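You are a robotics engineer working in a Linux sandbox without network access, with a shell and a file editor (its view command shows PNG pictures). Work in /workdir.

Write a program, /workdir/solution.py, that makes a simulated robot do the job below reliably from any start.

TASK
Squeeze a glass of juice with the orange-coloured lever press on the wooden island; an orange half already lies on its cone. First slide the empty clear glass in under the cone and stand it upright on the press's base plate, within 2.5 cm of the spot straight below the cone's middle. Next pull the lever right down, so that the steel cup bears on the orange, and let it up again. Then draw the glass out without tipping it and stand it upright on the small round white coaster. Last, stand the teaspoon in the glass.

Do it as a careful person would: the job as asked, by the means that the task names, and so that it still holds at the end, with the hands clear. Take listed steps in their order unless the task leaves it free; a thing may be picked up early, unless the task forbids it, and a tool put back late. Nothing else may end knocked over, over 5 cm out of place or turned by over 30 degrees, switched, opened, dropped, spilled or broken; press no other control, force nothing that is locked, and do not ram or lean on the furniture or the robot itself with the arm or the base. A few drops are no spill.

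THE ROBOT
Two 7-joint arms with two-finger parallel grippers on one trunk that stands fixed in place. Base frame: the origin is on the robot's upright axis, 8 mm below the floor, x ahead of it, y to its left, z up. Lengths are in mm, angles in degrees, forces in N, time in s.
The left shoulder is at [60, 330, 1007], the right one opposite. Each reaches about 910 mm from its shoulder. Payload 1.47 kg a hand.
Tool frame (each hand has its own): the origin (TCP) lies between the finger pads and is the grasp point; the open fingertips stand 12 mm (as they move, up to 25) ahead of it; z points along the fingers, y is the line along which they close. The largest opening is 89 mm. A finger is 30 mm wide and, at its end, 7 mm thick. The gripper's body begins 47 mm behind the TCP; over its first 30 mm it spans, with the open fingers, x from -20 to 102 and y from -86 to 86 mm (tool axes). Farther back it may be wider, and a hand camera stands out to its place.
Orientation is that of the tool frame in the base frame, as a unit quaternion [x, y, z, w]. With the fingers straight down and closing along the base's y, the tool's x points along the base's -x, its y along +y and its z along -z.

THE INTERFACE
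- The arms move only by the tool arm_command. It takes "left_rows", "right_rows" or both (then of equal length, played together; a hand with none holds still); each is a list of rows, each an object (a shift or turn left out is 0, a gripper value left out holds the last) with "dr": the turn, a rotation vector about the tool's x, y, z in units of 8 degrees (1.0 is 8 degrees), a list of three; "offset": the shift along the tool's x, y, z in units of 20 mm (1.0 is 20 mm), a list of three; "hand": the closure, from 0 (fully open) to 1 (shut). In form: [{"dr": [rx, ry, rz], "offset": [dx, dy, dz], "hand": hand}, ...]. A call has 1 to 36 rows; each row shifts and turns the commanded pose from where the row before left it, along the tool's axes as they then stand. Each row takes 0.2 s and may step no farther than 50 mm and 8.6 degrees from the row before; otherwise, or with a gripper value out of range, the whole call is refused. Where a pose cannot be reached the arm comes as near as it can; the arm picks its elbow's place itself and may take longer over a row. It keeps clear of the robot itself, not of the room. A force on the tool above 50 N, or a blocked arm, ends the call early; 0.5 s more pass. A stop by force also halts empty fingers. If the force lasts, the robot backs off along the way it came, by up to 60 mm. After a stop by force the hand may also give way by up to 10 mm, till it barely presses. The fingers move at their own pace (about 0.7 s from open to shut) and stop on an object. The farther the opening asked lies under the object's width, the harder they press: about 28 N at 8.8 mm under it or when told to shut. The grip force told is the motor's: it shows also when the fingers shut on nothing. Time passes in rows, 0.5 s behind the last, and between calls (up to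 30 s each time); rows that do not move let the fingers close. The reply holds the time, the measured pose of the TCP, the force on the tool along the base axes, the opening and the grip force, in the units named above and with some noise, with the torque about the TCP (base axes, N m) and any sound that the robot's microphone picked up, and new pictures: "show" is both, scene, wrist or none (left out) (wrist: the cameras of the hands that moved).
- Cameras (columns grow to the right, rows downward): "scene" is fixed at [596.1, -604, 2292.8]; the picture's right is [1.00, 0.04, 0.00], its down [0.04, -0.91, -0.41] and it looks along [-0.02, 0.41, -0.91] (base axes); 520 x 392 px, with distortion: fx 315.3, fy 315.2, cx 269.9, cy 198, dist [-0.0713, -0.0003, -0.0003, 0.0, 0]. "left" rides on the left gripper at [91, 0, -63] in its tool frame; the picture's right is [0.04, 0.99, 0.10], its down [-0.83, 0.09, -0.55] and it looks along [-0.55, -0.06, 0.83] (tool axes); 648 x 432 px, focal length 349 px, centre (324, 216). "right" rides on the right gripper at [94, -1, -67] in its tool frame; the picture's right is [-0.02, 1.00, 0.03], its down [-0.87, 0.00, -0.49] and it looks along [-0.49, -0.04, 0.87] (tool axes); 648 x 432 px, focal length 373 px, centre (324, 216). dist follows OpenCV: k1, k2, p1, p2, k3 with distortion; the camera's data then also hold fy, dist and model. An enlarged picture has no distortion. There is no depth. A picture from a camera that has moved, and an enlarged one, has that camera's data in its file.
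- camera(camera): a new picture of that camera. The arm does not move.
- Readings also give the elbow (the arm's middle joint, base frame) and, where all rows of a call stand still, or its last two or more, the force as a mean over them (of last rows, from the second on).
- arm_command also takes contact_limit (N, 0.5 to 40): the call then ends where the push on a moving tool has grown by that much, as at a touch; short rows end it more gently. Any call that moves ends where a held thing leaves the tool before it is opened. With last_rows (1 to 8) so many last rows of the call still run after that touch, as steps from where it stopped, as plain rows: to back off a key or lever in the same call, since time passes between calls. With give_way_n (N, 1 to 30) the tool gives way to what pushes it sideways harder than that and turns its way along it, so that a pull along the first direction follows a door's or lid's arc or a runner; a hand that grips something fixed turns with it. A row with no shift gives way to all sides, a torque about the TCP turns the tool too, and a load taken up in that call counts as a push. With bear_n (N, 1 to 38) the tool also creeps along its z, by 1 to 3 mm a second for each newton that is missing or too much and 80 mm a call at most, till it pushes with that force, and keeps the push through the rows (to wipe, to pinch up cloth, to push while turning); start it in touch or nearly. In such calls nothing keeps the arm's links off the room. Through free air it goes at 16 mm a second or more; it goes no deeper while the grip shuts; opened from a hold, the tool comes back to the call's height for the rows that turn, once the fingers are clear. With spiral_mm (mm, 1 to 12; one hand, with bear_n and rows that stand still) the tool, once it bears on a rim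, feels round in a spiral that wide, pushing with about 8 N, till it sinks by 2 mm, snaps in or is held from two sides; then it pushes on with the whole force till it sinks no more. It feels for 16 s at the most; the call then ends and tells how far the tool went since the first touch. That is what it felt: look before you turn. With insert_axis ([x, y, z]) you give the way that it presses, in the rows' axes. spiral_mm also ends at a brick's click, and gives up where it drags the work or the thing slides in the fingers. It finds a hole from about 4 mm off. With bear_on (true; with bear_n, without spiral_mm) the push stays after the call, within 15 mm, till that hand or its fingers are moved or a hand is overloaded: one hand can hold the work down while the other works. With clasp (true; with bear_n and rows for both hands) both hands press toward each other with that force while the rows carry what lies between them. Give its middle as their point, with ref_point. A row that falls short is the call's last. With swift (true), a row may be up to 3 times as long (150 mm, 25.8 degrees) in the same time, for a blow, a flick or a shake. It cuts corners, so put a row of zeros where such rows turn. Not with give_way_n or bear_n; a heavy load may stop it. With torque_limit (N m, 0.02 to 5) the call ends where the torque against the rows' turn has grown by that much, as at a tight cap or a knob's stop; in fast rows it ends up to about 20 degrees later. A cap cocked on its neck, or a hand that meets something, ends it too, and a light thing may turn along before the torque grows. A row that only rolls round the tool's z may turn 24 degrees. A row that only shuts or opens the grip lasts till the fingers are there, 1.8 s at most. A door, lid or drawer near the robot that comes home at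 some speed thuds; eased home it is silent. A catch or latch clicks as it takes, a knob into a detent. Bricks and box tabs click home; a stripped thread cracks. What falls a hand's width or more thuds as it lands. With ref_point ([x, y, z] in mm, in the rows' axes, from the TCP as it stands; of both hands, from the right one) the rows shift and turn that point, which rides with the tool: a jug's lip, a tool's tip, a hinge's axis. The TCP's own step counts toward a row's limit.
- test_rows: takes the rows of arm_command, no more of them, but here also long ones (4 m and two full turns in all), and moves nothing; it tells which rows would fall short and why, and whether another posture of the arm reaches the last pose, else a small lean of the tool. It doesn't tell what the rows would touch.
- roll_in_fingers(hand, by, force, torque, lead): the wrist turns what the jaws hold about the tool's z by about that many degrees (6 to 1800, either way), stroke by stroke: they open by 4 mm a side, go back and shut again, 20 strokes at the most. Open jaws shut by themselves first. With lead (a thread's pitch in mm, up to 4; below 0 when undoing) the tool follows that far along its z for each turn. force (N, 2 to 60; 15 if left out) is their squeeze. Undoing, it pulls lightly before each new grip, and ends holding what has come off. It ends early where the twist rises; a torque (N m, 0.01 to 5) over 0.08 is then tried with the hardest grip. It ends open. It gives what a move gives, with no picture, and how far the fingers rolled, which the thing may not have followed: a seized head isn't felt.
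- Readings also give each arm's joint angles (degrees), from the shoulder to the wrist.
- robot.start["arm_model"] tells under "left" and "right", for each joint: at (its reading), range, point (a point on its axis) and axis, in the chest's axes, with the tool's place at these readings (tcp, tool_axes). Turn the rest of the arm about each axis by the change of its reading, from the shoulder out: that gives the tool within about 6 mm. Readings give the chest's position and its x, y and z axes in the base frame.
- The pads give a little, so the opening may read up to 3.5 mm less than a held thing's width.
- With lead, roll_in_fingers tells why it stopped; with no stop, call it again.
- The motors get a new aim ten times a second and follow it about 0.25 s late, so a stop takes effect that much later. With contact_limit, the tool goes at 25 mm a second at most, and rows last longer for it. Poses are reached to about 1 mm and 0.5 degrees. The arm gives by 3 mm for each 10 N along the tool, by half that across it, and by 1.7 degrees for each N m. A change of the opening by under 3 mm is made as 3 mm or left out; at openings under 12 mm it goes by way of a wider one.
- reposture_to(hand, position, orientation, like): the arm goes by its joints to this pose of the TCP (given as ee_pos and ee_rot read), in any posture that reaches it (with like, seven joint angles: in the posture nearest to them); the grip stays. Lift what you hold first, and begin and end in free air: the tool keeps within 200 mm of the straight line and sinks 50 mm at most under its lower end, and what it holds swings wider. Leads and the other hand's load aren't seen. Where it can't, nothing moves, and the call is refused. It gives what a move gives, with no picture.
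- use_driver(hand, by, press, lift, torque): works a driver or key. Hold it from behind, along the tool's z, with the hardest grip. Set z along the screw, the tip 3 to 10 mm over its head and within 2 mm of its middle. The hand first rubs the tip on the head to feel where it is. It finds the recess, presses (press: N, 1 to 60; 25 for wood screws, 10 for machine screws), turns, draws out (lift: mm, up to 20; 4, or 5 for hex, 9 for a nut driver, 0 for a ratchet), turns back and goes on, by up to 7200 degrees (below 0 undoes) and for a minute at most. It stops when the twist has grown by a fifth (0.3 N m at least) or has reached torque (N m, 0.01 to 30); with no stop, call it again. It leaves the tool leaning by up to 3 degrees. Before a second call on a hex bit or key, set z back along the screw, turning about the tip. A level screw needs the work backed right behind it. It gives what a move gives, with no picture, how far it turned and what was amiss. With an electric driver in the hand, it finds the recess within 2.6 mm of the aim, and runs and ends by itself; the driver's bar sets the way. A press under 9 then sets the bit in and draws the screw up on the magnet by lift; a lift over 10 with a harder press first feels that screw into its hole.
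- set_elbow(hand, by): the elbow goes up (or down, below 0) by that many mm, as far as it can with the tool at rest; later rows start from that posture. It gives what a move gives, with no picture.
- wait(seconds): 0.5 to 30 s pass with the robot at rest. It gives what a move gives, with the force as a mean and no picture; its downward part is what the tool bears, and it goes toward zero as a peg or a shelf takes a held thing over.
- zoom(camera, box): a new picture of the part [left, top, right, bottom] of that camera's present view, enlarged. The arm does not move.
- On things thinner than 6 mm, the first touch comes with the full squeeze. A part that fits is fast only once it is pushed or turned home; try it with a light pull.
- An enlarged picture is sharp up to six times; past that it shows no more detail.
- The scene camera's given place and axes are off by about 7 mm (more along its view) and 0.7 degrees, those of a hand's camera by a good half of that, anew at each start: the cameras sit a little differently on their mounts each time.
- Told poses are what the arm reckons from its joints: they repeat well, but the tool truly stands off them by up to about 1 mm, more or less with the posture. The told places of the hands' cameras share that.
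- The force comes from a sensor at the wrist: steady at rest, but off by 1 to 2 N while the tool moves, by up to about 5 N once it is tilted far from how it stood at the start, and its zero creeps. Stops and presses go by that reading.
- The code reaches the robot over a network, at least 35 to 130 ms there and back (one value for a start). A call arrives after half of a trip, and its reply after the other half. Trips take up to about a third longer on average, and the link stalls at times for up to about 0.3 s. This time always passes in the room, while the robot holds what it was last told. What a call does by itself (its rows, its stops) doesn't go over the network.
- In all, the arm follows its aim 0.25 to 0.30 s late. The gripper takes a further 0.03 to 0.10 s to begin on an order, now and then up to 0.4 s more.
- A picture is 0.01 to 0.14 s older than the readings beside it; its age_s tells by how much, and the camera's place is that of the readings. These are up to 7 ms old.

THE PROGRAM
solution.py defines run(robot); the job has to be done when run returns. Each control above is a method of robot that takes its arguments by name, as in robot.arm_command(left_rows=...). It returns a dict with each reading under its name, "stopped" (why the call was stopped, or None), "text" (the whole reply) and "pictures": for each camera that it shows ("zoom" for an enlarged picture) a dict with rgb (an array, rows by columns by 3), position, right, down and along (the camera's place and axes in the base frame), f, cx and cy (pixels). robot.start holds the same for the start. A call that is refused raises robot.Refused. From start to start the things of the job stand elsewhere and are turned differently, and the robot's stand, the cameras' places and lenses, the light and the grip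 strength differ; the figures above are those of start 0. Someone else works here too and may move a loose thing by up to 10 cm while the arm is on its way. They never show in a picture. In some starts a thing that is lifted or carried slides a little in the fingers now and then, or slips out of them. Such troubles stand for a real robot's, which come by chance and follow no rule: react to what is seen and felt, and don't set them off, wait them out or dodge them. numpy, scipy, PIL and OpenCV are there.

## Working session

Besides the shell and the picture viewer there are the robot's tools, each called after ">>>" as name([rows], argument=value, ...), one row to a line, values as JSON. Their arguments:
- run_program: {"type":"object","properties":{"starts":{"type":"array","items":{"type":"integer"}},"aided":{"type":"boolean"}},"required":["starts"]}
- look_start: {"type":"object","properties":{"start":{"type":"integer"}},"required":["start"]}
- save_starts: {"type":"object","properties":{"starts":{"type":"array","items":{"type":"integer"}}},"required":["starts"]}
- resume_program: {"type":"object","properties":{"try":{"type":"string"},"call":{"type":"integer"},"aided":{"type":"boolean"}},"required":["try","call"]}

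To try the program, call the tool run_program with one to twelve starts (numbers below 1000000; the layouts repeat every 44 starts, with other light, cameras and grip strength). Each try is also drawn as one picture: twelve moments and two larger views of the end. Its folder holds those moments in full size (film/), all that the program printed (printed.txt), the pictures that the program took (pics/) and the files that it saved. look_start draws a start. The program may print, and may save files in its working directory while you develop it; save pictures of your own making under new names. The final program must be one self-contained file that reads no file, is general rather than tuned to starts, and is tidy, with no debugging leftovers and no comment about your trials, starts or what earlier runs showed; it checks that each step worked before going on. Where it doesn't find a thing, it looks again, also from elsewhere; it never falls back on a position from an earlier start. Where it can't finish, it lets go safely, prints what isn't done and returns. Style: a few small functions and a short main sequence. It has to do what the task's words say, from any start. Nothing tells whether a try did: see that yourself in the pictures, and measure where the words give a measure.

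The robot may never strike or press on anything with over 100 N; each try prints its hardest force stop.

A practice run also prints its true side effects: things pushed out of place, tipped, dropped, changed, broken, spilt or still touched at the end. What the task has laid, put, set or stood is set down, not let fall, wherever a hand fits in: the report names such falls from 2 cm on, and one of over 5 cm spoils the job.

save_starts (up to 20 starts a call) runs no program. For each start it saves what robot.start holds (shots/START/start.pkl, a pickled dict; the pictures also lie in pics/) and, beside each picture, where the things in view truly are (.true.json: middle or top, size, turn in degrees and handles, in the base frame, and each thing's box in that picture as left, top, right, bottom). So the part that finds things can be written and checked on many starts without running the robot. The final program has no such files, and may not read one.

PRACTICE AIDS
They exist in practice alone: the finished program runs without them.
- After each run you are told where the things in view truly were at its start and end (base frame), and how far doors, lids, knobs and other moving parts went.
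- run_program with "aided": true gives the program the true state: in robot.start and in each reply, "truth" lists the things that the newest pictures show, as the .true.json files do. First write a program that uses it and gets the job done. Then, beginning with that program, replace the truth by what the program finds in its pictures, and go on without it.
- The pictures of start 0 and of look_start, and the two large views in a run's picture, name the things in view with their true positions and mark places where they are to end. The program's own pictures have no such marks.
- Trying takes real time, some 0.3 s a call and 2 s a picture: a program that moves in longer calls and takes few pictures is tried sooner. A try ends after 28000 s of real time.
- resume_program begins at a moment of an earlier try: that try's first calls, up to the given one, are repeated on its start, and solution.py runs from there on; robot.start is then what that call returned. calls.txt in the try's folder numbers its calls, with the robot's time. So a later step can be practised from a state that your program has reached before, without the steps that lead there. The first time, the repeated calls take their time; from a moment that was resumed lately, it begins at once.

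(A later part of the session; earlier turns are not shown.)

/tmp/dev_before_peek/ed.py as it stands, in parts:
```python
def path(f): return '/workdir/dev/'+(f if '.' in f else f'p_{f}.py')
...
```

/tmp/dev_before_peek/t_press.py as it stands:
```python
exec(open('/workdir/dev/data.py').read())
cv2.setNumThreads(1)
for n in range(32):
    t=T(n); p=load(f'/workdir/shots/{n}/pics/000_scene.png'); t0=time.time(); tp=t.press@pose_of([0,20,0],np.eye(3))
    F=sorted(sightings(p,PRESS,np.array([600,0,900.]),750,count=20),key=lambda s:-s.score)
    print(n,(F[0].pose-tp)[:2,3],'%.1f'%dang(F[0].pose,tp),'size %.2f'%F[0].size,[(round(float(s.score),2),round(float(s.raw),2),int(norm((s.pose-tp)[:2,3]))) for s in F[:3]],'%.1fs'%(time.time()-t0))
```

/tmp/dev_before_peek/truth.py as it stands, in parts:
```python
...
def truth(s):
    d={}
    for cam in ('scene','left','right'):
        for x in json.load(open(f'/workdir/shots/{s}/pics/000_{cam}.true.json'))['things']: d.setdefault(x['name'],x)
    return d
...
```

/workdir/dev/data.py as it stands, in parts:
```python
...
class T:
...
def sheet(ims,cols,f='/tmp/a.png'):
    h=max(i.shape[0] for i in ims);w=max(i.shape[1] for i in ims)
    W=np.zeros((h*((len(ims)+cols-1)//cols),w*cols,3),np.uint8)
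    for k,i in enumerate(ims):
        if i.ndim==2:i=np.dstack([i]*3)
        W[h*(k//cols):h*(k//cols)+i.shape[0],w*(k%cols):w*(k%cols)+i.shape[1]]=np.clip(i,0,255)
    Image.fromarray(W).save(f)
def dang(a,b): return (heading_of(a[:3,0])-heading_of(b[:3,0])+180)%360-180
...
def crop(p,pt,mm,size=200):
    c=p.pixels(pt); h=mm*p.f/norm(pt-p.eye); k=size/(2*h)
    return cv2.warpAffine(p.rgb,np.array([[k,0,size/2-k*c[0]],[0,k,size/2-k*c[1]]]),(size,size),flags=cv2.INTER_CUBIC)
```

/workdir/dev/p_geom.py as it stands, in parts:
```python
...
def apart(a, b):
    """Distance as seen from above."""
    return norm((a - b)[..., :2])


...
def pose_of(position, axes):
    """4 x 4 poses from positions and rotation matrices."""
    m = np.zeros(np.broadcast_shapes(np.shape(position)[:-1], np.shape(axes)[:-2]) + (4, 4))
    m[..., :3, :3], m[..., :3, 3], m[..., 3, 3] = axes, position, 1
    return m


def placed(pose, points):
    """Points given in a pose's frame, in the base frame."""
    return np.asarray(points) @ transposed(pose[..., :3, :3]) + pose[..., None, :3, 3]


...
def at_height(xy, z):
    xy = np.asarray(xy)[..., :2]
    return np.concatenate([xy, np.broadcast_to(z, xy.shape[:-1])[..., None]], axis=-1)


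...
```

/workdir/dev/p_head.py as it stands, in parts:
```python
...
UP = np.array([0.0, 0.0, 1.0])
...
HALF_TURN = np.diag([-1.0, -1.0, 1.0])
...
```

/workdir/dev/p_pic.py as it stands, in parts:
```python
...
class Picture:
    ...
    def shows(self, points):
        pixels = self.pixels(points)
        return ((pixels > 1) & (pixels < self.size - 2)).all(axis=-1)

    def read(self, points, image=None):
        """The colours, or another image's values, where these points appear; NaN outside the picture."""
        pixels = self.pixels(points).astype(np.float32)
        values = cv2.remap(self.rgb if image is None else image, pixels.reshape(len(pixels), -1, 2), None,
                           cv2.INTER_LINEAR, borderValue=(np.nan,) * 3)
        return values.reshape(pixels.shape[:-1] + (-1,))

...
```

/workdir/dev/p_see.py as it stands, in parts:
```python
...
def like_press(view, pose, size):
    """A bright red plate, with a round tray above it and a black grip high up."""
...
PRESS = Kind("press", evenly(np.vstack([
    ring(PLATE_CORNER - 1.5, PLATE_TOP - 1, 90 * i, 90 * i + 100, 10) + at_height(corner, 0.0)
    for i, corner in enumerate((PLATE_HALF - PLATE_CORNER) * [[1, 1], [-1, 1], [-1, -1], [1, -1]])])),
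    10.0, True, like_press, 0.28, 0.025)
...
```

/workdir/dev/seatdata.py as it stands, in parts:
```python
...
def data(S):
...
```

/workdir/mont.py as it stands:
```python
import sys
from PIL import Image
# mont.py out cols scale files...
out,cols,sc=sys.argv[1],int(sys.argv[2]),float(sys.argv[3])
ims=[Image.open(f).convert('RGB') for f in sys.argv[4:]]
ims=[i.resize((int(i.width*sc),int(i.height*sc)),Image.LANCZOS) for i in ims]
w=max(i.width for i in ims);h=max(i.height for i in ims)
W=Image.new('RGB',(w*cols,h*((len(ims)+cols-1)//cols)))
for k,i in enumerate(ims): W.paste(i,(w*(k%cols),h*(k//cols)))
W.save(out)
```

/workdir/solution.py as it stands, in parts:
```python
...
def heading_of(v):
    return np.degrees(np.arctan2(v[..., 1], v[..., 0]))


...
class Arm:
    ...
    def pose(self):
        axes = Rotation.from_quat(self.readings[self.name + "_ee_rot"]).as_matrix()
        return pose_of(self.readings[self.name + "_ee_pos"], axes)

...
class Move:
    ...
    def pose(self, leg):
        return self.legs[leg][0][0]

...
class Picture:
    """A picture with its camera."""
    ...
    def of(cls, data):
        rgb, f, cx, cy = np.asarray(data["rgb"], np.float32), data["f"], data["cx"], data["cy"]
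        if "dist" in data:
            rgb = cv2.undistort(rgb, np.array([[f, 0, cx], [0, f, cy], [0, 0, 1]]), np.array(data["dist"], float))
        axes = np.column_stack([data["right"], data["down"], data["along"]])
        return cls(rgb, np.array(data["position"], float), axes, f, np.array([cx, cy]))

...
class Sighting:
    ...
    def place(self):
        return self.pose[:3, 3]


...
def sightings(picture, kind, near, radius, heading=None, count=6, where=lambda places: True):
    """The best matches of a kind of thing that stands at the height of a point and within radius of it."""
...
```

View /workdir/pics/m.png

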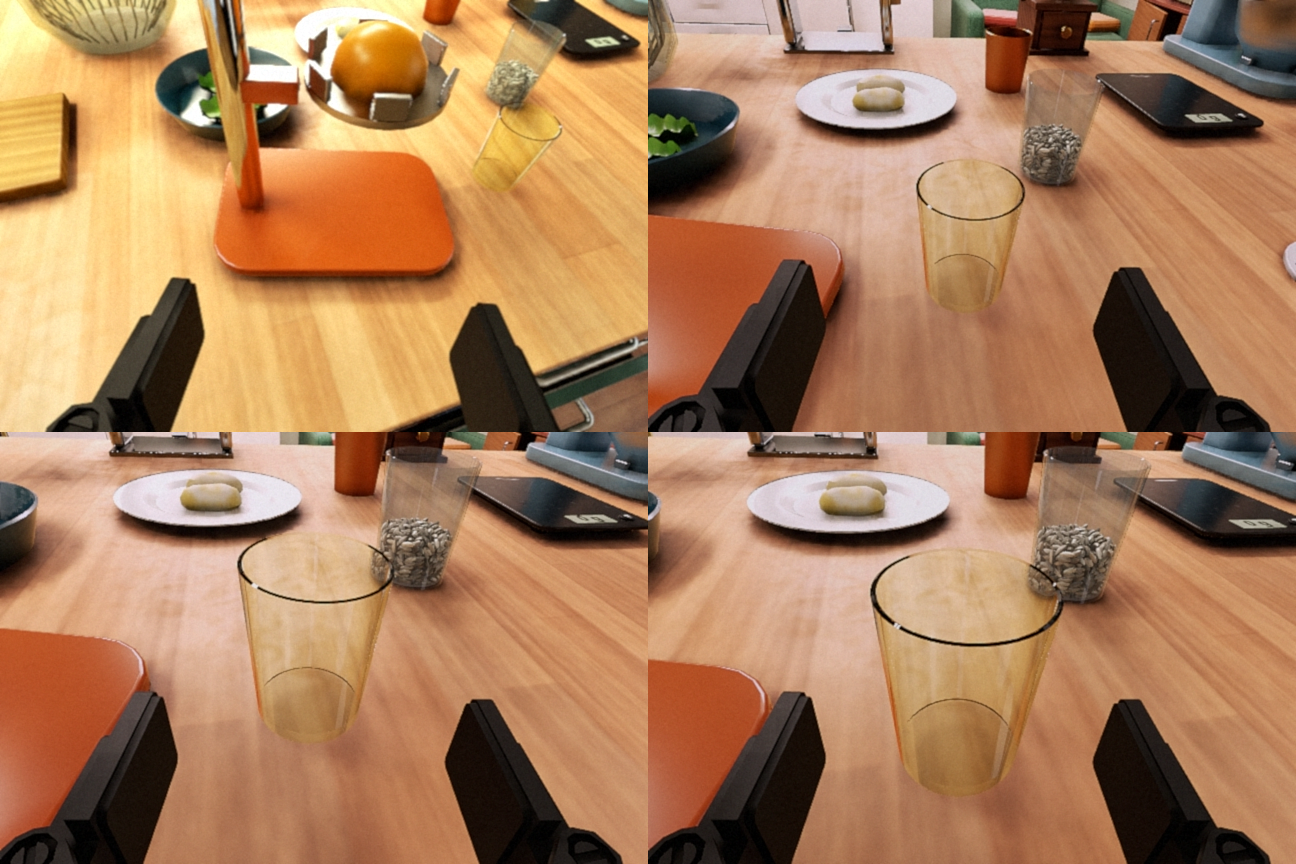

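```bash
cd /workdir && export OMP_NUM_THREADS=1 && cat > /tmp/a.py <<'E'
import glob, json, numpy as np, sys
sys.path.insert(0,'/workdir')
from PIL import Image, ImageDraw
import solution as S
np.set_printoptions(precision=1,suppress=True)
def load(f):
    j=json.load(open(f[:-4]+'.json')); j['rgb']=np.array(Image.open(f).convert('RGB')); return S.Picture.of(j)
near=np.array([670,-528,900.])
for f in ['000_scene','004_scene','007_right','009_scene','010_zoom','011_zoom','063_left','060_zoom']:
    pic=load(f'runs/036_start147/pics/{f}.png')
    ss=S.sightings(pic,S.PRESS,near,100.0,count=2)
    print(f,pic.eye,[(s.place.round()[:2],round(S.heading_of(s.pose[:3,0])),round(float(s.score),2)) for s in ss])
E
python3 /tmp/a.py; python3 mont.py pics/m.png 3 1 runs/036_start147/pics/{000_scene,004_scene,007_right,009_scene,010_zoom,060_zoom}.png
```

```text
000_scene [ -379.8 -1044.5  2040.5] [(array([ 695., -524.]), 112, 0.05), (array([ 695., -524.]), -68, 0.09), (array([ 612., -457.]), 32, 0.02), (array([ 613., -455.]), -149, 0.02)]
004_scene [ -379.8 -1044.5  2040.5] [(array([ 695., -524.]), 112, 0.05), (array([ 695., -524.]), -68, 0.08), (array([ 614., -455.]), 31, 0.02), (array([ 615., -453.]), -151, 0.03)]
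007_right [  56.7 -404.1 1599.7] [(array([ 669., -540.]), 112, 0.47), (array([ 669., -540.]), -69, 0.42), (array([ 584., -572.]), 111, 0.16), (array([ 600., -565.]), -70, 0.18)]
009_scene [ -379.8 -1044.5  2040.5] [(array([ 694., -524.]), 112, 0.05), (array([ 695., -523.]), -68, 0.08), (array([ 614., -455.]), 31, 0.02), (array([ 612., -457.]), -148, 0.03)]
010_zoom [ -379.8 -1044.5  2040.5] [(array([ 693., -526.]), 112, 0.08), (array([ 693., -526.]), -68, 0.14), (array([ 626., -450.]), 37, 0.05), (array([ 610., -461.]), -143, 0.04)]
011_zoom [ -379.8 -1044.5  2040.5] []
063_left [ 612.7 -285.  1219. ] [(array([ 668., -524.]), 112, 0.57), (array([ 668., -524.]), -68, 0.68), (array([ 611., -546.]), 112, 0.27), (array([ 608., -547.]), -69, 0.23)]
060_zoom [ -379.8 -1044.5  2040.5] [(array([ 693., -526.]), 112, 0.06), (array([ 693., -526.]), -68, 0.11), (array([ 592., -476.]), 38, 0.04), (array([ 592., -476.]), -142, 0.05)]
```

View /workdir/pics/m.png

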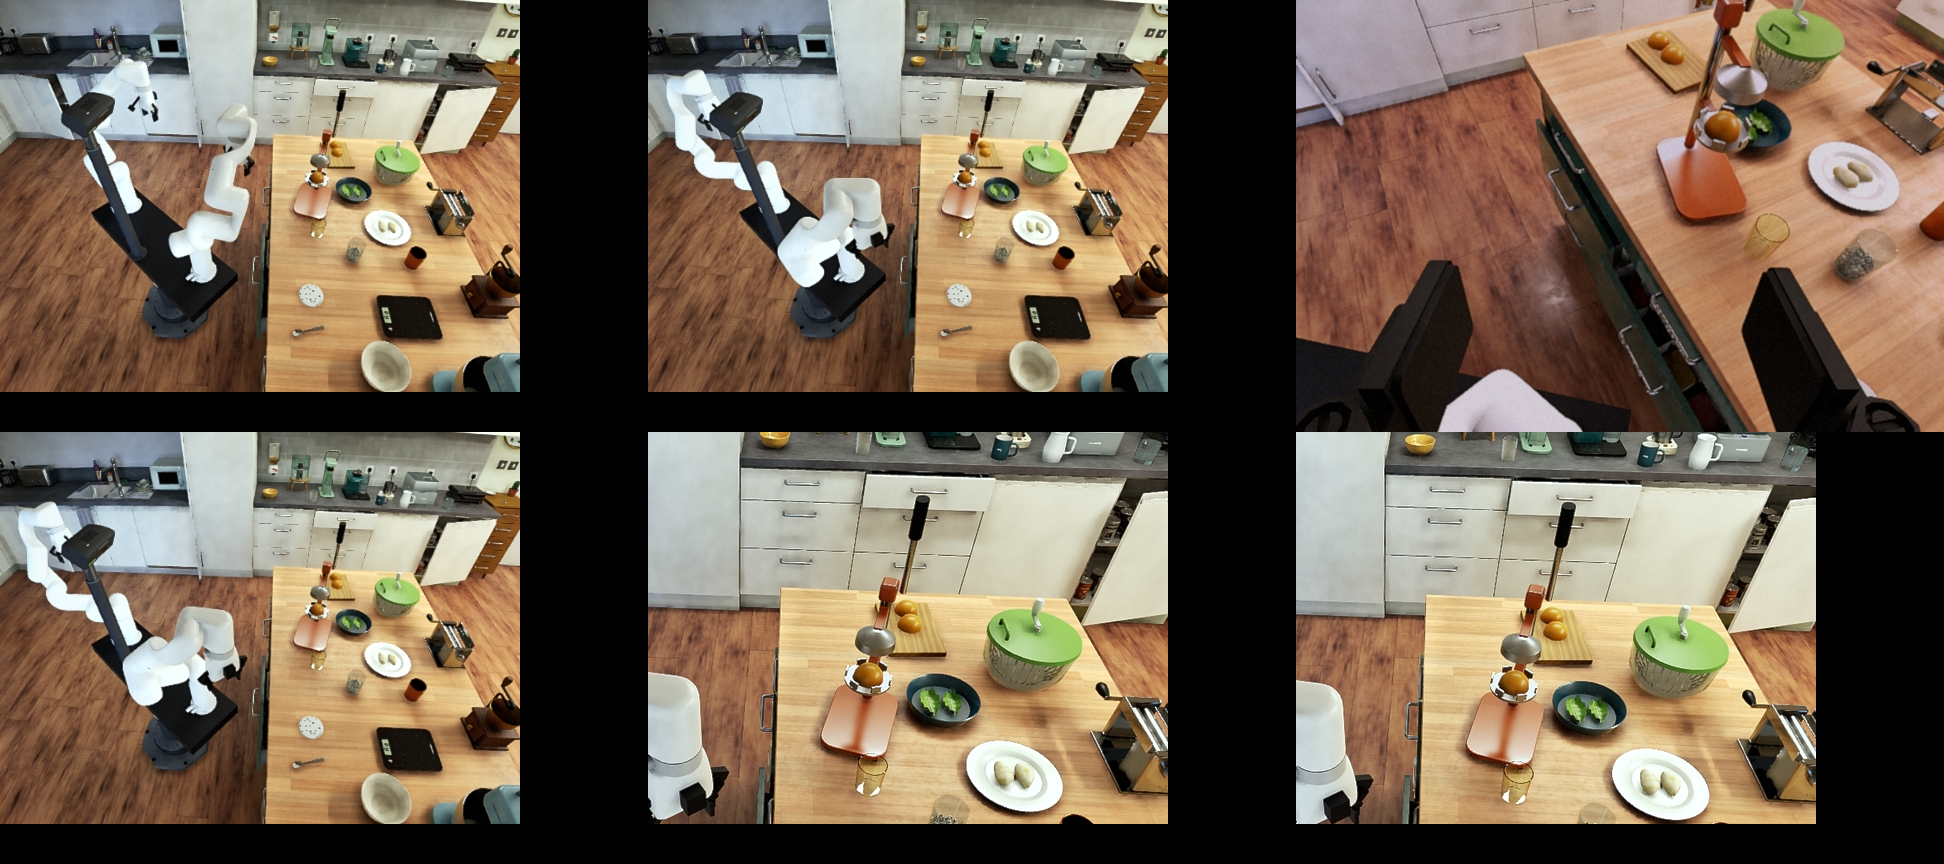

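>>> save_starts(starts=[1000,1001,1002,1003,1004,1005,1006,1007,1008,1009,1010,1011,1012,1013,1014,1015,1016,1017,1018,1019])

```text
shots/1000: start.pkl, pics/000_scene.true.json, pics/000_right.true.json, pics/000_left.true.json
shots/1001: start.pkl, pics/000_scene.true.json, pics/000_right.true.json, pics/000_left.true.json
shots/1002: start.pkl, pics/000_scene.true.json, pics/000_right.true.json, pics/000_left.true.json
shots/1003: start.pkl, pics/000_scene.true.json, pics/000_right.true.json, pics/000_left.true.json
shots/1004: start.pkl, pics/000_scene.true.json, pics/000_right.true.json, pics/000_left.true.json
shots/1005: start.pkl, pics/000_scene.true.json, pics/000_right.true.json, pics/000_left.true.json
shots/1006: start.pkl, pics/000_scene.true.json, pics/000_right.true.json, pics/000_left.true.json
shots/1007: start.pkl, pics/000_scene.true.json, pics/000_right.true.json, pics/000_left.true.json
shots/1008: start.pkl, pics/000_scene.true.json, pics/000_right.true.json, pics/000_left.true.json
shots/1009: start.pkl, pics/000_scene.true.json, pics/000_right.true.json, pics/000_left.true.json
shots/1010: start.pkl, pics/000_scene.true.json, pics/000_right.true.json, pics/000_left.true.json
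shots/1011: start.pkl, pics/000_scene.true.json, pics/000_right.true.json, pics/000_left.true.json
shots/1012: start.pkl, pics/000_scene.true.json, pics/000_right.true.json, pics/000_left.true.json
shots/1013: start.pkl, pics/000_scene.true.json, pics/000_right.true.json, pics/000_left.true.json
shots/1014: start.pkl, pics/000_scene.true.json, pics/000_right.true.json, pics/000_left.true.json
shots/1015: start.pkl, pics/000_scene.true.json, pics/000_right.true.json, pics/000_left.true.json
shots/1016: start.pkl, pics/000_scene.true.json, pics/000_right.true.json, pics/000_left.true.json
shots/1017: start.pkl, pics/000_scene.true.json, pics/000_right.true.json, pics/000_left.true.json
shots/1018: start.pkl, pics/000_scene.true.json, pics/000_right.true.json, pics/000_left.true.json
shots/1019: start.pkl, pics/000_scene.true.json, pics/000_right.true.json, pics/000_left.true.json
```

```bash
cd /workdir; cat dev/data.py dev/t_press.py; cat dev/p_plan.py | head -70
```

```text
import sys,glob,json,time,os;sys.path.insert(0,'/workdir/dev')
from truth import *
from PIL import Image
import numpy as np
def src(names='head dev geom arm plan motion pic see cell job'): return ''.join(open(f'/workdir/dev/p_{n}.py').read() for n in names.split() if os.path.exists(f'/workdir/dev/p_{n}.py'))
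exec(compile(src(),'lib','exec'))
note=lambda *a:print(*a)
np.set_printoptions(precision=1,suppress=True,linewidth=170)
def load(f):
    j=json.load(open(f[:-4]+'.json')); j['rgb']=np.array(Image.open(f).convert('RGB')); return Picture.of(j)
def tiles(d): return [load(f) for f in sorted(glob.glob(d+'/pics/*zoom.png'))[:9]]
def hands(d): return [load(f) for f in sorted(glob.glob(d+'/pics/*_left.png')+glob.glob(d+'/pics/*_right.png')) if '000_' not in f]
S10=[1,4,5,9,10,14,15,19,21,23,27,30]
class T:
    def __init__(s,n):
        t={**truth(n%44)}; st=t['citrus press cup stand']; s.table=st['top'][2]-18
        s.press=pose_of(at_height(st['top'],s.table),turn(2,st['yaw']-180)); s.glass=at_height(t['juice glass']['centre'],s.table); s.gsize=t['juice glass']['size']
        s.coaster=at_height(t['coaster']['centre'],s.table+5.5); s.csize=t['coaster']['size'][0]; sp=t['teaspoon']; s.spoon_length=sp['size'][0]
        R=turn(2,sp['yaw']+180); s.spoon=pose_of(at_height(sp['centre'],s.table)-R[:,0]*s.spoon_length/2,R); s.spoon_mid=at_height(sp['centre'],s.table); s.t=t
def sheet(ims,cols,f='/tmp/a.png'):
    h=max(i.shape[0] for i in ims);w=max(i.shape[1] for i in ims)
    W=np.zeros((h*((len(ims)+cols-1)//cols),w*cols,3),np.uint8)
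    for k,i in enumerate(ims):
        if i.ndim==2:i=np.dstack([i]*3)
        W[h*(k//cols):h*(k//cols)+i.shape[0],w*(k%cols):w*(k%cols)+i.shape[1]]=np.clip(i,0,255)
    Image.fromarray(W).save(f)
def dang(a,b): return (heading_of(a[:3,0])-heading_of(b[:3,0])+180)%360-180
def ground(p,px,z):
    r=p.axes@np.r_[(np.array(px)-p.centre)/p.f,1]; return p.eye+r*(z-p.eye[2])/r[2]
def held(run):
    "hand pictures taken with the camera low and level (glass work)"
    out=[]
    for f in sorted(glob.glob(f'/workdir/runs/{run}/pics/*_left.json')+glob.glob(f'/workdir/runs/{run}/pics/*_right.json')):
        j=json.load(open(f))
        if j['position'][2]<1095 and j['along'][2]>-0.68: out.append(f[:-5]+'.png')
    return out
import re
DONE=['014_start6','014_start7']+['015_start%d'%n for n in (8,9,10,11,13)]+['017_start%d'%n for n in (12,14,15,16,17,18,19,20)]
def lastglass(r): return np.array([float(x) for x in re.findall(r'see glass hand \[([^\]]*)\]',open(f'/workdir/runs/{r}/log.txt').read())[-1].split()])
def crop(p,pt,mm,size=200):
    c=p.pixels(pt); h=mm*p.f/norm(pt-p.eye); k=size/(2*h)
    return cv2.warpAffine(p.rgb,np.array([[k,0,size/2-k*c[0]],[0,k,size/2-k*c[1]]]),(size,size),flags=cv2.INTER_CUBIC)
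exec(open('/workdir/dev/data.py').read())
cv2.setNumThreads(1)
for n in map(int,sys.argv[1:]):
    t=T(n); p=load(f'/workdir/shots/{n}/pics/000_scene.png'); t0=time.time(); tp=t.press@pose_of([0,20,0],np.eye(3))
    F=sorted(sightings(p,PRESS,np.array([600,0,900.]),800,count=25),key=lambda s:-s.score)
    print(n,'%.0f'%dang(F[0].pose,tp),[(round(float(s.score),2),int(norm((s.pose-tp)[:2,3]))) for s in F[:2]],end='; ')


# ---------------------------------------------------------------- planning

def room_distance(cell, points, skip=()):
    """Distance of points from the things on the table, but for those named in skip.

    Until the press is found, it may stand anywhere but close to the shoulders.
    """
    height = points[..., 2] - cell.table
    if cell.press is None:
        return to_slab(380 - np.minimum(*(apart(points, arm.shoulder) for arm in cell.arms)), height, -99, PRESS_HEIGHT)
    local = (points - cell.press[:3, 3]) @ cell.press[:3, :3]
    gaps = [to_slab(to_plate(local[..., :2]), height, -99, PLATE_TOP),
            to_slab(norm(local[..., :2]) - 60, height, 158, 300),
            to_slab(np.hypot(local[..., 0], local[..., 1] - PIVOT[1]) - 14, height, 0, PIVOT[2]),
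            to_rod(local, [0, 0, 165], [0, PIVOT[1], 165]) - 16,
            to_rod(local, [0, 0, 300], [0, PIVOT[1], 345]) - 30]
    if "clutter" not in skip:
        gaps.append(to_slab(cell.to_clutter(points), height, -99, CLUTTER_HEIGHT))
    if "lever" not in skip:
        gaps.append(to_rod(local, *placed(lever_frame(0), [[0, 0, 0], [0, 0, LEVER_LENGTH]])) - 15)
    if "glass" not in skip and cell.glass is not None:
        top = cell.glass[2] - cell.table + (128 if cell.spoon_in_glass else 92)
        gaps.append(to_slab(apart(points, cell.glass) - 35, height, 0, top))
    if "coaster" not in skip and cell.coaster is not None:
        gaps.append(to_slab(apart(points, cell.coaster) - 50, height, -99, COASTER_TOP))
    return np.min(gaps, axis=0)


def sight_gap(cell, points, eyes, skip=("clutter", "glass", "coaster")):
    """How near the lines of sight to these points pass by the press, and by the things not named in skip."""
    heights = np.max(points[..., 2], initial=0) + np.arange(0, PRESS_HEIGHT, 20)
    return np.min([room_distance(cell, seen_at(eyes, points, z), skip) for z in heights], axis=0)


def risk(cell, arm, joints, skip=(), opening=OPEN, load=0.0, margin=0.0):
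    """How near postures come to a joint's end, the room or the robot: 0 well clear, TOO_NEAR or more too near.

    load is the radius of a ball round the tool that covers what it carries.
    """
    centres, radii = arm.balls(joints, opening)
    hand, moving = 2 * len(FINGER_BALLS) + len(HAND_BALLS), len(radii) - len(UPPER_ARM_BALLS)
    points, size = centres[:, :moving], radii[:moving]
    tip = centres[:, :2].mean(axis=1, keepdims=True)
    other = cell.arms[arm is cell.arms[0]]
    other_centres, other_radii = other.balls(other.joints)
    squares = (points ** 2).sum(-1)[..., None] - 2 * points @ other_centres.T + (other_centres ** 2).sum(-1)
    room = [room_distance(cell, points, skip) - size,
            points[:, 4:, 2] - size[4:] - cell.table - 8,
            tip[..., 2] - cell.table,
            (np.sqrt(np.abs(squares)) - other_radii).min(axis=-1) - size - 20]
    if load:
        room.append(room_distance(cell, at_height(tip, np.maximum(tip[..., 2], cell.table + 90)), skip) - load)
    outer, outer_size = points[:, :hand + 2], size[:hand + 2]
    body = [to_rod(outer, arm.shoulder - 300 * UP, arm.shoulder) - 80 - outer_size,
            norm(outer - centres[:, [moving]]) - 60 - outer_size,
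            norm(outer - centres[:, [moving + 1]]) - 65 - outer_size,
            to_rod(points, *MAST) - 70 - size]
    angles = [joints - arm.limits[0] - 6, arm.limits[1] - joints - 6, joints[:, [3]] - STRETCHED]
    slack = np.concatenate([(g - margin) / 35 for g in room] + [g / 35 for g in body] + [a / 20 for a in angles], 1)
    least = slack.min(axis=1)
    return np.where(least > 0, (np.maximum(1 - slack, 0) ** 3).sum(axis=1), TOO_NEAR * (1 - least))


def rehearse(cell, arm, joints, legs, limit=TOO_NEAR):
    """The cost of each variant of a motion, infinite where it fails.

    Each leg is a pair: the poses that the variants go to in a straight line, and the options for risk.
    """
```

>>> save_starts(starts=[1020,1021,1022,1023,1024,1025,1026,1027,1028,1029,1030,1031,1032,1033,1034,1035,1036,1037,1038,1039])

```text
shots/1020: start.pkl, pics/000_scene.true.json, pics/000_right.true.json, pics/000_left.true.json
shots/1021: start.pkl, pics/000_scene.true.json, pics/000_right.true.json, pics/000_left.true.json
shots/1022: start.pkl, pics/000_scene.true.json, pics/000_right.true.json, pics/000_left.true.json
shots/1023: start.pkl, pics/000_scene.true.json, pics/000_right.true.json, pics/000_left.true.json
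shots/1024: start.pkl, pics/000_scene.true.json, pics/000_right.true.json, pics/000_left.true.json
shots/1025: start.pkl, pics/000_scene.true.json, pics/000_right.true.json, pics/000_left.true.json
shots/1026: start.pkl, pics/000_scene.true.json, pics/000_right.true.json, pics/000_left.true.json
shots/1027: start.pkl, pics/000_scene.true.json, pics/000_right.true.json, pics/000_left.true.json
shots/1028: start.pkl, pics/000_scene.true.json, pics/000_right.true.json, pics/000_left.true.json
shots/1029: start.pkl, pics/000_scene.true.json, pics/000_right.true.json, pics/000_left.true.json
shots/1030: start.pkl, pics/000_scene.true.json, pics/000_right.true.json, pics/000_left.true.json
shots/1031: start.pkl, pics/000_scene.true.json, pics/000_right.true.json, pics/000_left.true.json
shots/1032: start.pkl, pics/000_scene.true.json, pics/000_right.true.json, pics/000_left.true.json
shots/1033: start.pkl, pics/000_scene.true.json, pics/000_right.true.json, pics/000_left.true.json
shots/1034: start.pkl, pics/000_scene.true.json, pics/000_right.true.json, pics/000_left.true.json
shots/1035: start.pkl, pics/000_scene.true.json, pics/000_right.true.json, pics/000_left.true.json
shots/1036: start.pkl, pics/000_scene.true.json, pics/000_right.true.json, pics/000_left.true.json
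shots/1037: start.pkl, pics/000_scene.true.json, pics/000_right.true.json, pics/000_left.true.json
shots/1038: start.pkl, pics/000_scene.true.json, pics/000_right.true.json, pics/000_left.true.json
shots/1039: start.pkl, pics/000_scene.true.json, pics/000_right.true.json, pics/000_left.true.json
```

>>> save_starts(starts=[1040,1041,1042,1043,1044,1045,1046,1047,1048,1049,1050,1051,1052,1053,1054,1055,1056,1057,1058,1059])

```text
shots/1040: start.pkl, pics/000_scene.true.json, pics/000_right.true.json, pics/000_left.true.json
shots/1041: start.pkl, pics/000_scene.true.json, pics/000_right.true.json, pics/000_left.true.json
shots/1042: start.pkl, pics/000_scene.true.json, pics/000_right.true.json, pics/000_left.true.json
shots/1043: start.pkl, pics/000_scene.true.json, pics/000_right.true.json, pics/000_left.true.json
shots/1044: start.pkl, pics/000_scene.true.json, pics/000_right.true.json, pics/000_left.true.json
shots/1045: start.pkl, pics/000_scene.true.json, pics/000_right.true.json, pics/000_left.true.json
shots/1046: start.pkl, pics/000_scene.true.json, pics/000_right.true.json, pics/000_left.true.json
shots/1047: start.pkl, pics/000_scene.true.json, pics/000_right.true.json, pics/000_left.true.json
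shots/1048: start.pkl, pics/000_scene.true.json, pics/000_right.true.json, pics/000_left.true.json
shots/1049: start.pkl, pics/000_scene.true.json, pics/000_right.true.json, pics/000_left.true.json
shots/1050: start.pkl, pics/000_scene.true.json, pics/000_right.true.json, pics/000_left.true.json
shots/1051: start.pkl, pics/000_scene.true.json, pics/000_right.true.json, pics/000_left.true.json
shots/1052: start.pkl, pics/000_scene.true.json, pics/000_right.true.json, pics/000_left.true.json
shots/1053: start.pkl, pics/000_scene.true.json, pics/000_right.true.json, pics/000_left.true.json
shots/1054: start.pkl, pics/000_scene.true.json, pics/000_right.true.json, pics/000_left.true.json
shots/1055: start.pkl, pics/000_scene.true.json, pics/000_right.true.json, pics/000_left.true.json
shots/1056: start.pkl, pics/000_scene.true.json, pics/000_right.true.json, pics/000_left.true.json
shots/1057: start.pkl, pics/000_scene.true.json, pics/000_right.true.json, pics/000_left.true.json
shots/1058: start.pkl, pics/000_scene.true.json, pics/000_right.true.json, pics/000_left.true.json
shots/1059: start.pkl, pics/000_scene.true.json, pics/000_right.true.json, pics/000_left.true.json
```

>>> save_starts(starts=[1060,1061,1062,1063,1064,1065,1066,1067,1068,1069,1070,1071,1072,1073,1074,1075,1076,1077,1078,1079])

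```text
shots/1060: start.pkl, pics/000_scene.true.json, pics/000_right.true.json, pics/000_left.true.json
shots/1061: start.pkl, pics/000_scene.true.json, pics/000_right.true.json, pics/000_left.true.json
shots/1062: start.pkl, pics/000_scene.true.json, pics/000_right.true.json, pics/000_left.true.json
shots/1063: start.pkl, pics/000_scene.true.json, pics/000_right.true.json, pics/000_left.true.json
shots/1064: start.pkl, pics/000_scene.true.json, pics/000_right.true.json, pics/000_left.true.json
shots/1065: start.pkl, pics/000_scene.true.json, pics/000_right.true.json, pics/000_left.true.json
shots/1066: start.pkl, pics/000_scene.true.json, pics/000_right.true.json, pics/000_left.true.json
shots/1067: start.pkl, pics/000_scene.true.json, pics/000_right.true.json, pics/000_left.true.json
shots/1068: start.pkl, pics/000_scene.true.json, pics/000_right.true.json, pics/000_left.true.json
shots/1069: start.pkl, pics/000_scene.true.json, pics/000_right.true.json, pics/000_left.true.json
shots/1070: start.pkl, pics/000_scene.true.json, pics/000_right.true.json, pics/000_left.true.json
shots/1071: start.pkl, pics/000_scene.true.json, pics/000_right.true.json, pics/000_left.true.json
shots/1072: start.pkl, pics/000_scene.true.json, pics/000_right.true.json, pics/000_left.true.json
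shots/1073: start.pkl, pics/000_scene.true.json, pics/000_right.true.json, pics/000_left.true.json
shots/1074: start.pkl, pics/000_scene.true.json, pics/000_right.true.json, pics/000_left.true.json
shots/1075: start.pkl, pics/000_scene.true.json, pics/000_right.true.json, pics/000_left.true.json
shots/1076: start.pkl, pics/000_scene.true.json, pics/000_right.true.json, pics/000_left.true.json
shots/1077: start.pkl, pics/000_scene.true.json, pics/000_right.true.json, pics/000_left.true.json
shots/1078: start.pkl, pics/000_scene.true.json, pics/000_right.true.json, pics/000_left.true.json
shots/1079: start.pkl, pics/000_scene.true.json, pics/000_right.true.json, pics/000_left.true.json
```

>>> save_starts(starts=[1080,1081,1082,1083,1084,1085,1086,1087,1088,1089,1090,1091,1092,1093,1094,1095,1096,1097,1098,1099])

```text
shots/1080: start.pkl, pics/000_scene.true.json, pics/000_right.true.json, pics/000_left.true.json
shots/1081: start.pkl, pics/000_scene.true.json, pics/000_right.true.json, pics/000_left.true.json
shots/1082: start.pkl, pics/000_scene.true.json, pics/000_right.true.json, pics/000_left.true.json
shots/1083: start.pkl, pics/000_scene.true.json, pics/000_right.true.json, pics/000_left.true.json
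shots/1084: start.pkl, pics/000_scene.true.json, pics/000_right.true.json, pics/000_left.true.json
shots/1085: start.pkl, pics/000_scene.true.json, pics/000_right.true.json, pics/000_left.true.json
shots/1086: start.pkl, pics/000_scene.true.json, pics/000_right.true.json, pics/000_left.true.json
shots/1087: start.pkl, pics/000_scene.true.json, pics/000_right.true.json, pics/000_left.true.json
shots/1088: start.pkl, pics/000_scene.true.json, pics/000_right.true.json, pics/000_left.true.json
shots/1089: start.pkl, pics/000_scene.true.json, pics/000_right.true.json, pics/000_left.true.json
shots/1090: start.pkl, pics/000_scene.true.json, pics/000_right.true.json, pics/000_left.true.json
shots/1091: start.pkl, pics/000_scene.true.json, pics/000_right.true.json, pics/000_left.true.json
shots/1092: start.pkl, pics/000_scene.true.json, pics/000_right.true.json, pics/000_left.true.json
shots/1093: start.pkl, pics/000_scene.true.json, pics/000_right.true.json, pics/000_left.true.json
shots/1094: start.pkl, pics/000_scene.true.json, pics/000_right.true.json, pics/000_left.true.json
shots/1095: start.pkl, pics/000_scene.true.json, pics/000_right.true.json, pics/000_left.true.json
shots/1096: start.pkl, pics/000_scene.true.json, pics/000_right.true.json, pics/000_left.true.json
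shots/1097: start.pkl, pics/000_scene.true.json, pics/000_right.true.json, pics/000_left.true.json
shots/1098: start.pkl, pics/000_scene.true.json, pics/000_right.true.json, pics/000_left.true.json
shots/1099: start.pkl, pics/000_scene.true.json, pics/000_right.true.json, pics/000_left.true.json
```

```bash
cd /workdir && cat dev/truth.py; ls shots | wc -l; grep -n "def lever_frame" -A6 dev/p_*.py; cat dev/p_geom.py | head -102
```

```text
import json,pickle,numpy as np
def truth(s):
    d={}
    for cam in ('scene','left','right'):
        for x in json.load(open(f'/workdir/shots/{s}/pics/000_{cam}.true.json'))['things']: d.setdefault(x['name'],x)
    return d
def start(s): return pickle.load(open(f'/workdir/shots/{s}/start.pkl','rb'))
172
dev/p_geom.py:99:def lever_frame(angle):
dev/p_geom.py-100-    """The lever's frame in the press's frame, z along the lever, when it is pulled by this angle."""
dev/p_geom.py-101-    return pose_of(PIVOT, turn(0, LEVER_REST + angle))


# ---------------------------------------------------------------- geometry

def norm(v):
    return np.linalg.norm(v, axis=-1)


def apart(a, b):
    """Distance as seen from above."""
    return norm((a - b)[..., :2])


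def turn(axis, degrees):
    """Rotation matrices about axis 0, 1 or 2."""
    angle = np.radians(degrees)
    i, j = (axis + 1) % 3, (axis + 2) % 3
    m = np.zeros(np.shape(angle) + (3, 3))
    m[..., axis, axis] = 1
    m[..., i, i] = m[..., j, j] = np.cos(angle)
    m[..., j, i] = np.sin(angle)
    m[..., i, j] = -m[..., j, i]
    return m


def transposed(m):
    return np.swapaxes(m, -1, -2)


def rotated(m, v):
    return np.einsum("...ij,...j->...i", m, v)


def pose_of(position, axes):
    """4 x 4 poses from positions and rotation matrices."""
    m = np.zeros(np.broadcast_shapes(np.shape(position)[:-1], np.shape(axes)[:-2]) + (4, 4))
    m[..., :3, :3], m[..., :3, 3], m[..., 3, 3] = axes, position, 1
    return m


def placed(pose, points):
    """Points given in a pose's frame, in the base frame."""
    return np.asarray(points) @ transposed(pose[..., :3, :3]) + pose[..., None, :3, 3]


def shifted(pose, ahead=0.0, up=0.0):
    """The pose moved along its own z and along the vertical."""
    step = np.asarray(ahead)[..., None] * pose[..., :3, 2] + np.asarray(up)[..., None] * UP
    return pose_of(pose[..., :3, 3] + step, pose[..., :3, :3])


def pointing(heading, dip):
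    """Tool axes with the fingers along a compass heading, dipped below level, and the camera on top."""
    return turn(2, heading) @ turn(1, 90.0 + np.asarray(dip)) @ HALF_TURN


def heading_of(v):
    return np.degrees(np.arctan2(v[..., 1], v[..., 0]))


def at_height(xy, z):
    xy = np.asarray(xy)[..., :2]
    return np.concatenate([xy, np.broadcast_to(z, xy.shape[:-1])[..., None]], axis=-1)


def seen_at(eye, points, z):
    """Where the lines of sight from an eye through these points are at height z."""
    return eye + (points - eye) * (z - eye[..., 2:]) / (points - eye)[..., 2:]


def between(a, b, step=25.0, swing=7.0):
    """Poses along the straight way from a to b, b included."""
    shift = b[..., :3, 3] - a[..., :3, 3]
    spin = Rotation.from_matrix(transposed(a[..., :3, :3]) @ b[..., :3, :3]).as_rotvec()
    count = int(max(np.max(norm(shift)) / step, np.degrees(np.max(norm(spin))) / swing)) + 1
    return [pose_of(a[..., :3, 3] + shift * t, a[..., :3, :3] @ Rotation.from_rotvec(spin * t).as_matrix())
            for t in np.arange(1, count + 1) / count]


def to_rod(points, a, b):
    """Distance of points from the line segment a-b."""
    a, along = np.asarray(a, float), np.subtract(b, a)
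    t = np.clip((points - a) @ along / (along @ along), 0, 1)
    return norm(points - a - t[..., None] * along)


def to_slab(sideways, z, low, high):
    """Distance from an upright prism, given the distance from its outline."""
    over = np.maximum(low - z, z - high)
    return np.hypot(np.maximum(sideways, 0), np.maximum(over, 0)) + np.minimum(np.maximum(sideways, over), 0)


def to_plate(xy):
    """Distance from the outline of the press's plate, in the press's frame."""
    d = np.abs(xy - PLATE_MIDDLE) - (PLATE_HALF - PLATE_CORNER)
    return norm(np.maximum(d, 0)) + np.minimum(d.max(axis=-1), 0) - PLATE_CORNER


def lever_frame(angle):
    """The lever's frame in the press's frame, z along the lever, when it is pulled by this angle."""
    return pose_of(PIVOT, turn(0, LEVER_REST + angle))
```

```bash
cd /workdir && export OMP_NUM_THREADS=1 && cat > /tmp/b.py <<'E'
exec(open('/workdir/dev/data.py').read())
# is the truth the same per layout?
import collections
by=collections.defaultdict(list)
for d in sorted(map(int,os.listdir('shots'))):
    t=truth(d)
    if 'citrus press cup stand' in t: by[d%44].append((d,tuple(t['citrus press cup stand']['top']),t['citrus press cup stand']['yaw']))
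    else: print('no stand',d,list(t))
print(len(by),[k for k,v in by.items() if len({x[1:] for x in v})>1])
eyes=[(d,json.load(open(f'shots/{d}/pics/000_scene.json'))) for d in range(1000,1100)]
print(sorted(round(-j['along'][2],2) for d,j in eyes))
E
python3 /tmp/b.py
```

```text
44 []
[0.51, 0.52, 0.54, 0.57, 0.59, 0.59, 0.61, 0.62, 0.62, 0.62, 0.65, 0.65, 0.66, 0.66, 0.68, 0.7, 0.72, 0.73, 0.73, 0.74, 0.81, 0.85, 0.85, 0.86, 0.86, 0.86, 0.87, 0.87, 0.87, 0.88, 0.88, 0.88, 0.88, 0.88, 0.88, 0.89, 0.89, 0.89, 0.89, 0.89, 0.89, 0.89, 0.89, 0.9, 0.9, 0.9, 0.9, 0.9, 0.9, 0.9, 0.9, 0.9, 0.9, 0.91, 0.91, 0.91, 0.91, 0.91, 0.91, 0.92, 0.92, 0.92, 0.92, 0.92, 0.92, 0.93, 0.93, 0.93, 0.93, 0.93, 0.93, 0.93, 0.93, 0.93, 0.94, 0.94, 0.94, 0.94, 0.94, 0.94, 0.95, 0.95, 0.96, 0.96, 0.96, 0.96, 0.97, 0.97, 0.97, 0.97, 0.97, 0.97, 0.97, 0.97, 0.97, 0.97, 0.97, 0.98, 0.98, 1.0]
```

```bash
cd /workdir && export OMP_NUM_THREADS=1 && sed -i 's/t={\*\*truth(n%44)}/t={**truth(n%44 if n%44<32 else 968+n%44)}/' dev/data.py && cat > dev/pressdata.py <<'E'
exec(open('/workdir/dev/data.py').read())
import pickle
cv2.setNumThreads(1)
out=[]
def add(kind,n,f,z):
    t=T(n); tp=t.press@pose_of([0,20,0],np.eye(3))
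    j=json.load(open(f[:-4]+'.json')); im=Image.open(f); j['rgb']=np.zeros((im.height,im.width,3)); j.pop('dist',None); p=Picture.of(j)
    if p.shows(placed(tp,PRESS.outline)).mean()<0.95: return False
    if kind=='zoom' and not p.shows(placed(t.press,[[0,100,400]])).all(): return False
    if kind=='hand' and p.eye[2]<t.table+220: return False
    p=load(f); near=at_height(tp[:3,3],z or t.table)
    K=replace(PRESS,likeness=lambda *a:1.0)
    ss=sightings(p,K,near,45.0,heading_of(tp[:3,0]),count=3)
    if not ss: print('none',f); return False
    s=max(ss,key=lambda s:s.score)
    out.append((kind,n,f,s.pose,s.size,s.score,apart(s.place,tp[:3,3]),dang(s.pose,tp))); return True
for d in sorted(map(int,os.listdir('/workdir/shots'))):
    add('scene',d,f'/workdir/shots/{d}/pics/000_scene.png',900.)
seen=set()
for r in sorted(glob.glob('/workdir/runs/0*'),reverse=True):
    n=int(r.split('start')[1])
    if n in seen or int(r.split('/')[-1][:3])<11: continue
    zs=sorted(glob.glob(r+'/pics/*zoom.png'))
    if len(zs)<10: continue
    seen.add(n)
    for f in zs[:3]:
        if add('zoom',n,f,900.): break
    k=0
    for f in sorted(glob.glob(r+'/pics/*_left.png')+glob.glob(r+'/pics/*_right.png'))[2:9]:
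        k+=add('hand',n,f,None)
pickle.dump(out,open('/workdir/press.pkl','wb'))
import collections; print(collections.Counter(o[0] for o in out))
print([(o[0],o[1],round(o[5],2),round(o[6]),round(o[7])) for o in out if o[5]<0.4 or o[6]>35 or abs(o[7])>3])
E
time python3 dev/pressdata.py
```

```text
Counter({'hand': 186, 'scene': 172, 'zoom': 102})
[('scene', 4, np.float64(0.36), 13, 0), ('scene', 5, np.float64(0.37), 20, 0), ('scene', 15, np.float64(0.37), 5, 0), ('scene', 18, np.float64(0.37), 16, 5), ('scene', 23, np.float64(0.58), 41, 1), ('scene', 27, np.float64(0.39), 13, -3), ('scene', 31, np.float64(0.38), 22, -2), ('scene', 48, np.float64(0.35), 16, 3), ('scene', 55, np.float64(0.37), 9, 4), ('scene', 62, np.float64(0.38), 6, -4), ('scene', 67, np.float64(0.35), 38, 1), ('scene', 72, np.float64(0.35), 7, 1), ('scene', 88, np.float64(0.35), 21, -2), ('scene', 92, np.float64(0.3), 18, -1), ('scene', 1003, np.float64(0.48), 36, 1), ('scene', 1009, np.float64(0.49), 40, 0), ('scene', 1011, np.float64(0.38), 29, -2), ('scene', 1017, np.float64(0.3), 20, 1), ('scene', 1019, np.float64(0.4), 39, 1), ('scene', 1021, np.float64(0.37), 17, -2), ('scene', 1030, np.float64(0.33), 13, 0), ('scene', 1034, np.float64(0.38), 17, 2), ('scene', 1043, np.float64(0.4), 20, 0), ('scene', 1046, np.float64(0.36), 26, -4), ('scene', 1052, np.float64(0.43), 44, 0), ('scene', 1054, np.float64(0.39), 13, 1), ('scene', 1057, np.float64(0.39), 37, 2), ('scene', 1070, np.float64(0.34), 16, 2), ('scene', 1074, np.float64(0.37), 23, 0), ('scene', 1075, np.float64(0.47), 38, 1), ('scene', 1089, np.float64(0.48), 36, 0), ('scene', 1090, np.float64(0.39), 7, 1), ('scene', 1091, np.float64(0.34), 9, 3), ('scene', 1093, np.float64(0.48), 36, 0), ('scene', 1096, np.float64(0.39), 14, 1), ('zoom', 41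, np.float64(0.36), 47, 1), ('hand', 79, np.float64(0.29), 9, 0), ('zoom', 39, np.float64(0.4), 11, -1), ('zoom', 34, np.float64(0.37), 26, 1), ('hand', 57, np.float64(0.48), 39, 0), ('hand', 103, np.float64(0.36), 18, 0), ('zoom', 92, np.float64(0.32), 18, 0), ('zoom', 67, np.float64(0.47), 38, 1), ('zoom', 48, np.float64(0.36), 10, -2), ('zoom', 31, np.float64(0.37), 22, -1), ('zoom', 23, np.float64(0.56), 41, 1)]
real	0m51.288s
user	0m48.076s
sys	0m1.303s
```

```bash
cd /workdir && export OMP_NUM_THREADS=1 && cat > dev/t_flip.py <<'E'
exec(open('/workdir/dev/data.py').read())
import pickle
cv2.setNumThreads(1)
D=pickle.load(open('/workdir/press.pkl','rb'))
FL=pose_of(np.zeros(3),HALF_TURN)
res=[]
for kind,n,f,pose,size,score,off,da in D:
    p=load(f)
    a,b=like_press(p,pose,size),like_press(p,pose@FL,size)
    res.append((kind,n,f[-12:-4],a*score,b*score))
for k in('scene','zoom','hand'):
    R=[r for r in res if r[0]==k]
    print(k,'low',[(r[1],round(float(r[3]),2)) for r in sorted(R,key=lambda r:r[3])[:14]])
    print(k,'flip',[(r[1],r[2][-9:] if k=='hand' else '',round(float(r[3]/max(r[4],1e-6)),2)) for r in sorted(R,key=lambda r:r[3]/max(r[4],1e-6))[:12]])
E
python3 dev/t_flip.py
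cat > /tmp/c.py <<'E'
exec(open('/workdir/dev/data.py').read())
import pickle
D=pickle.load(open('/workdir/press.pkl','rb'))
R=sorted([(like_press(load(f),pose,size)*score,n,f,pose) for kind,n,f,pose,size,score,off,da in D if kind!='hand'],key=lambda r:r[0])[:24]
ims=[]
for s,n,f,pose in R:
    im=crop(load(f),pose[:3,3]+200*UP,300,260).copy(); cv2.putText(im,f'{n} {s:.2f}',(3,14),0,.5,(255,255,255),1); ims.append(im)
sheet(ims,6,'/workdir/pics/m.png')
E
python3 /tmp/c.py
```

```text
scene low [(92, 0.31), (1017, 0.32), (48, 0.33), (88, 0.37), (1070, 0.37), (1021, 0.37), (1091, 0.37), (67, 0.38), (72, 0.39), (4, 0.39), (1030, 0.41), (31, 0.42), (58, 0.42), (1074, 0.42)]
scene flip [(94, '', 1.13), (92, '', 1.15), (1057, '', 1.21), (1098, '', 1.23), (1090, '', 1.28), (1046, '', 1.32), (48, '', 1.33), (22, '', 1.36), (29, '', 1.37), (66, '', 1.38), (1042, '', 1.42), (1038, '', 1.44)]
zoom low [(147, 0.15), (41, 0.34), (92, 0.34), (34, 0.37), (39, 0.4), (48, 0.41), (103, 0.42), (31, 0.43), (4, 0.45), (35, 0.47), (55, 0.47), (72, 0.47), (173, 0.48), (33, 0.49)]
zoom flip [(94, '', 1.1), (137, '', 1.17), (22, '', 1.21), (35, '', 1.22), (92, '', 1.26), (159, '', 1.29), (18, '', 1.33), (66, '', 1.36), (155, '', 1.37), (29, '', 1.39), (41, '', 1.47), (63, '', 1.49)]
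hand low [(79, 0.06), (54, 0.19), (73, 0.21), (31, 0.27), (30, 0.27), (103, 0.35), (111, 0.36), (49, 0.4), (161, 0.4), (47, 0.4), (32, 0.42), (27, 0.42), (148, 0.42), (21, 0.43)]
hand flip [(79, '98_right', 0.81), (103, '61_right', 0.87), (111, '73_right', 0.91), (59, '38_right', 0.92), (68, '67_right', 0.93), (3, '53_right', 0.93), (47, '37_right', 0.94), (155, '36_right', 0.94), (27, '052_left', 0.94), (7, '53_right', 0.95), (148, '73_right', 0.95), (40, '029_left', 0.95)]
```

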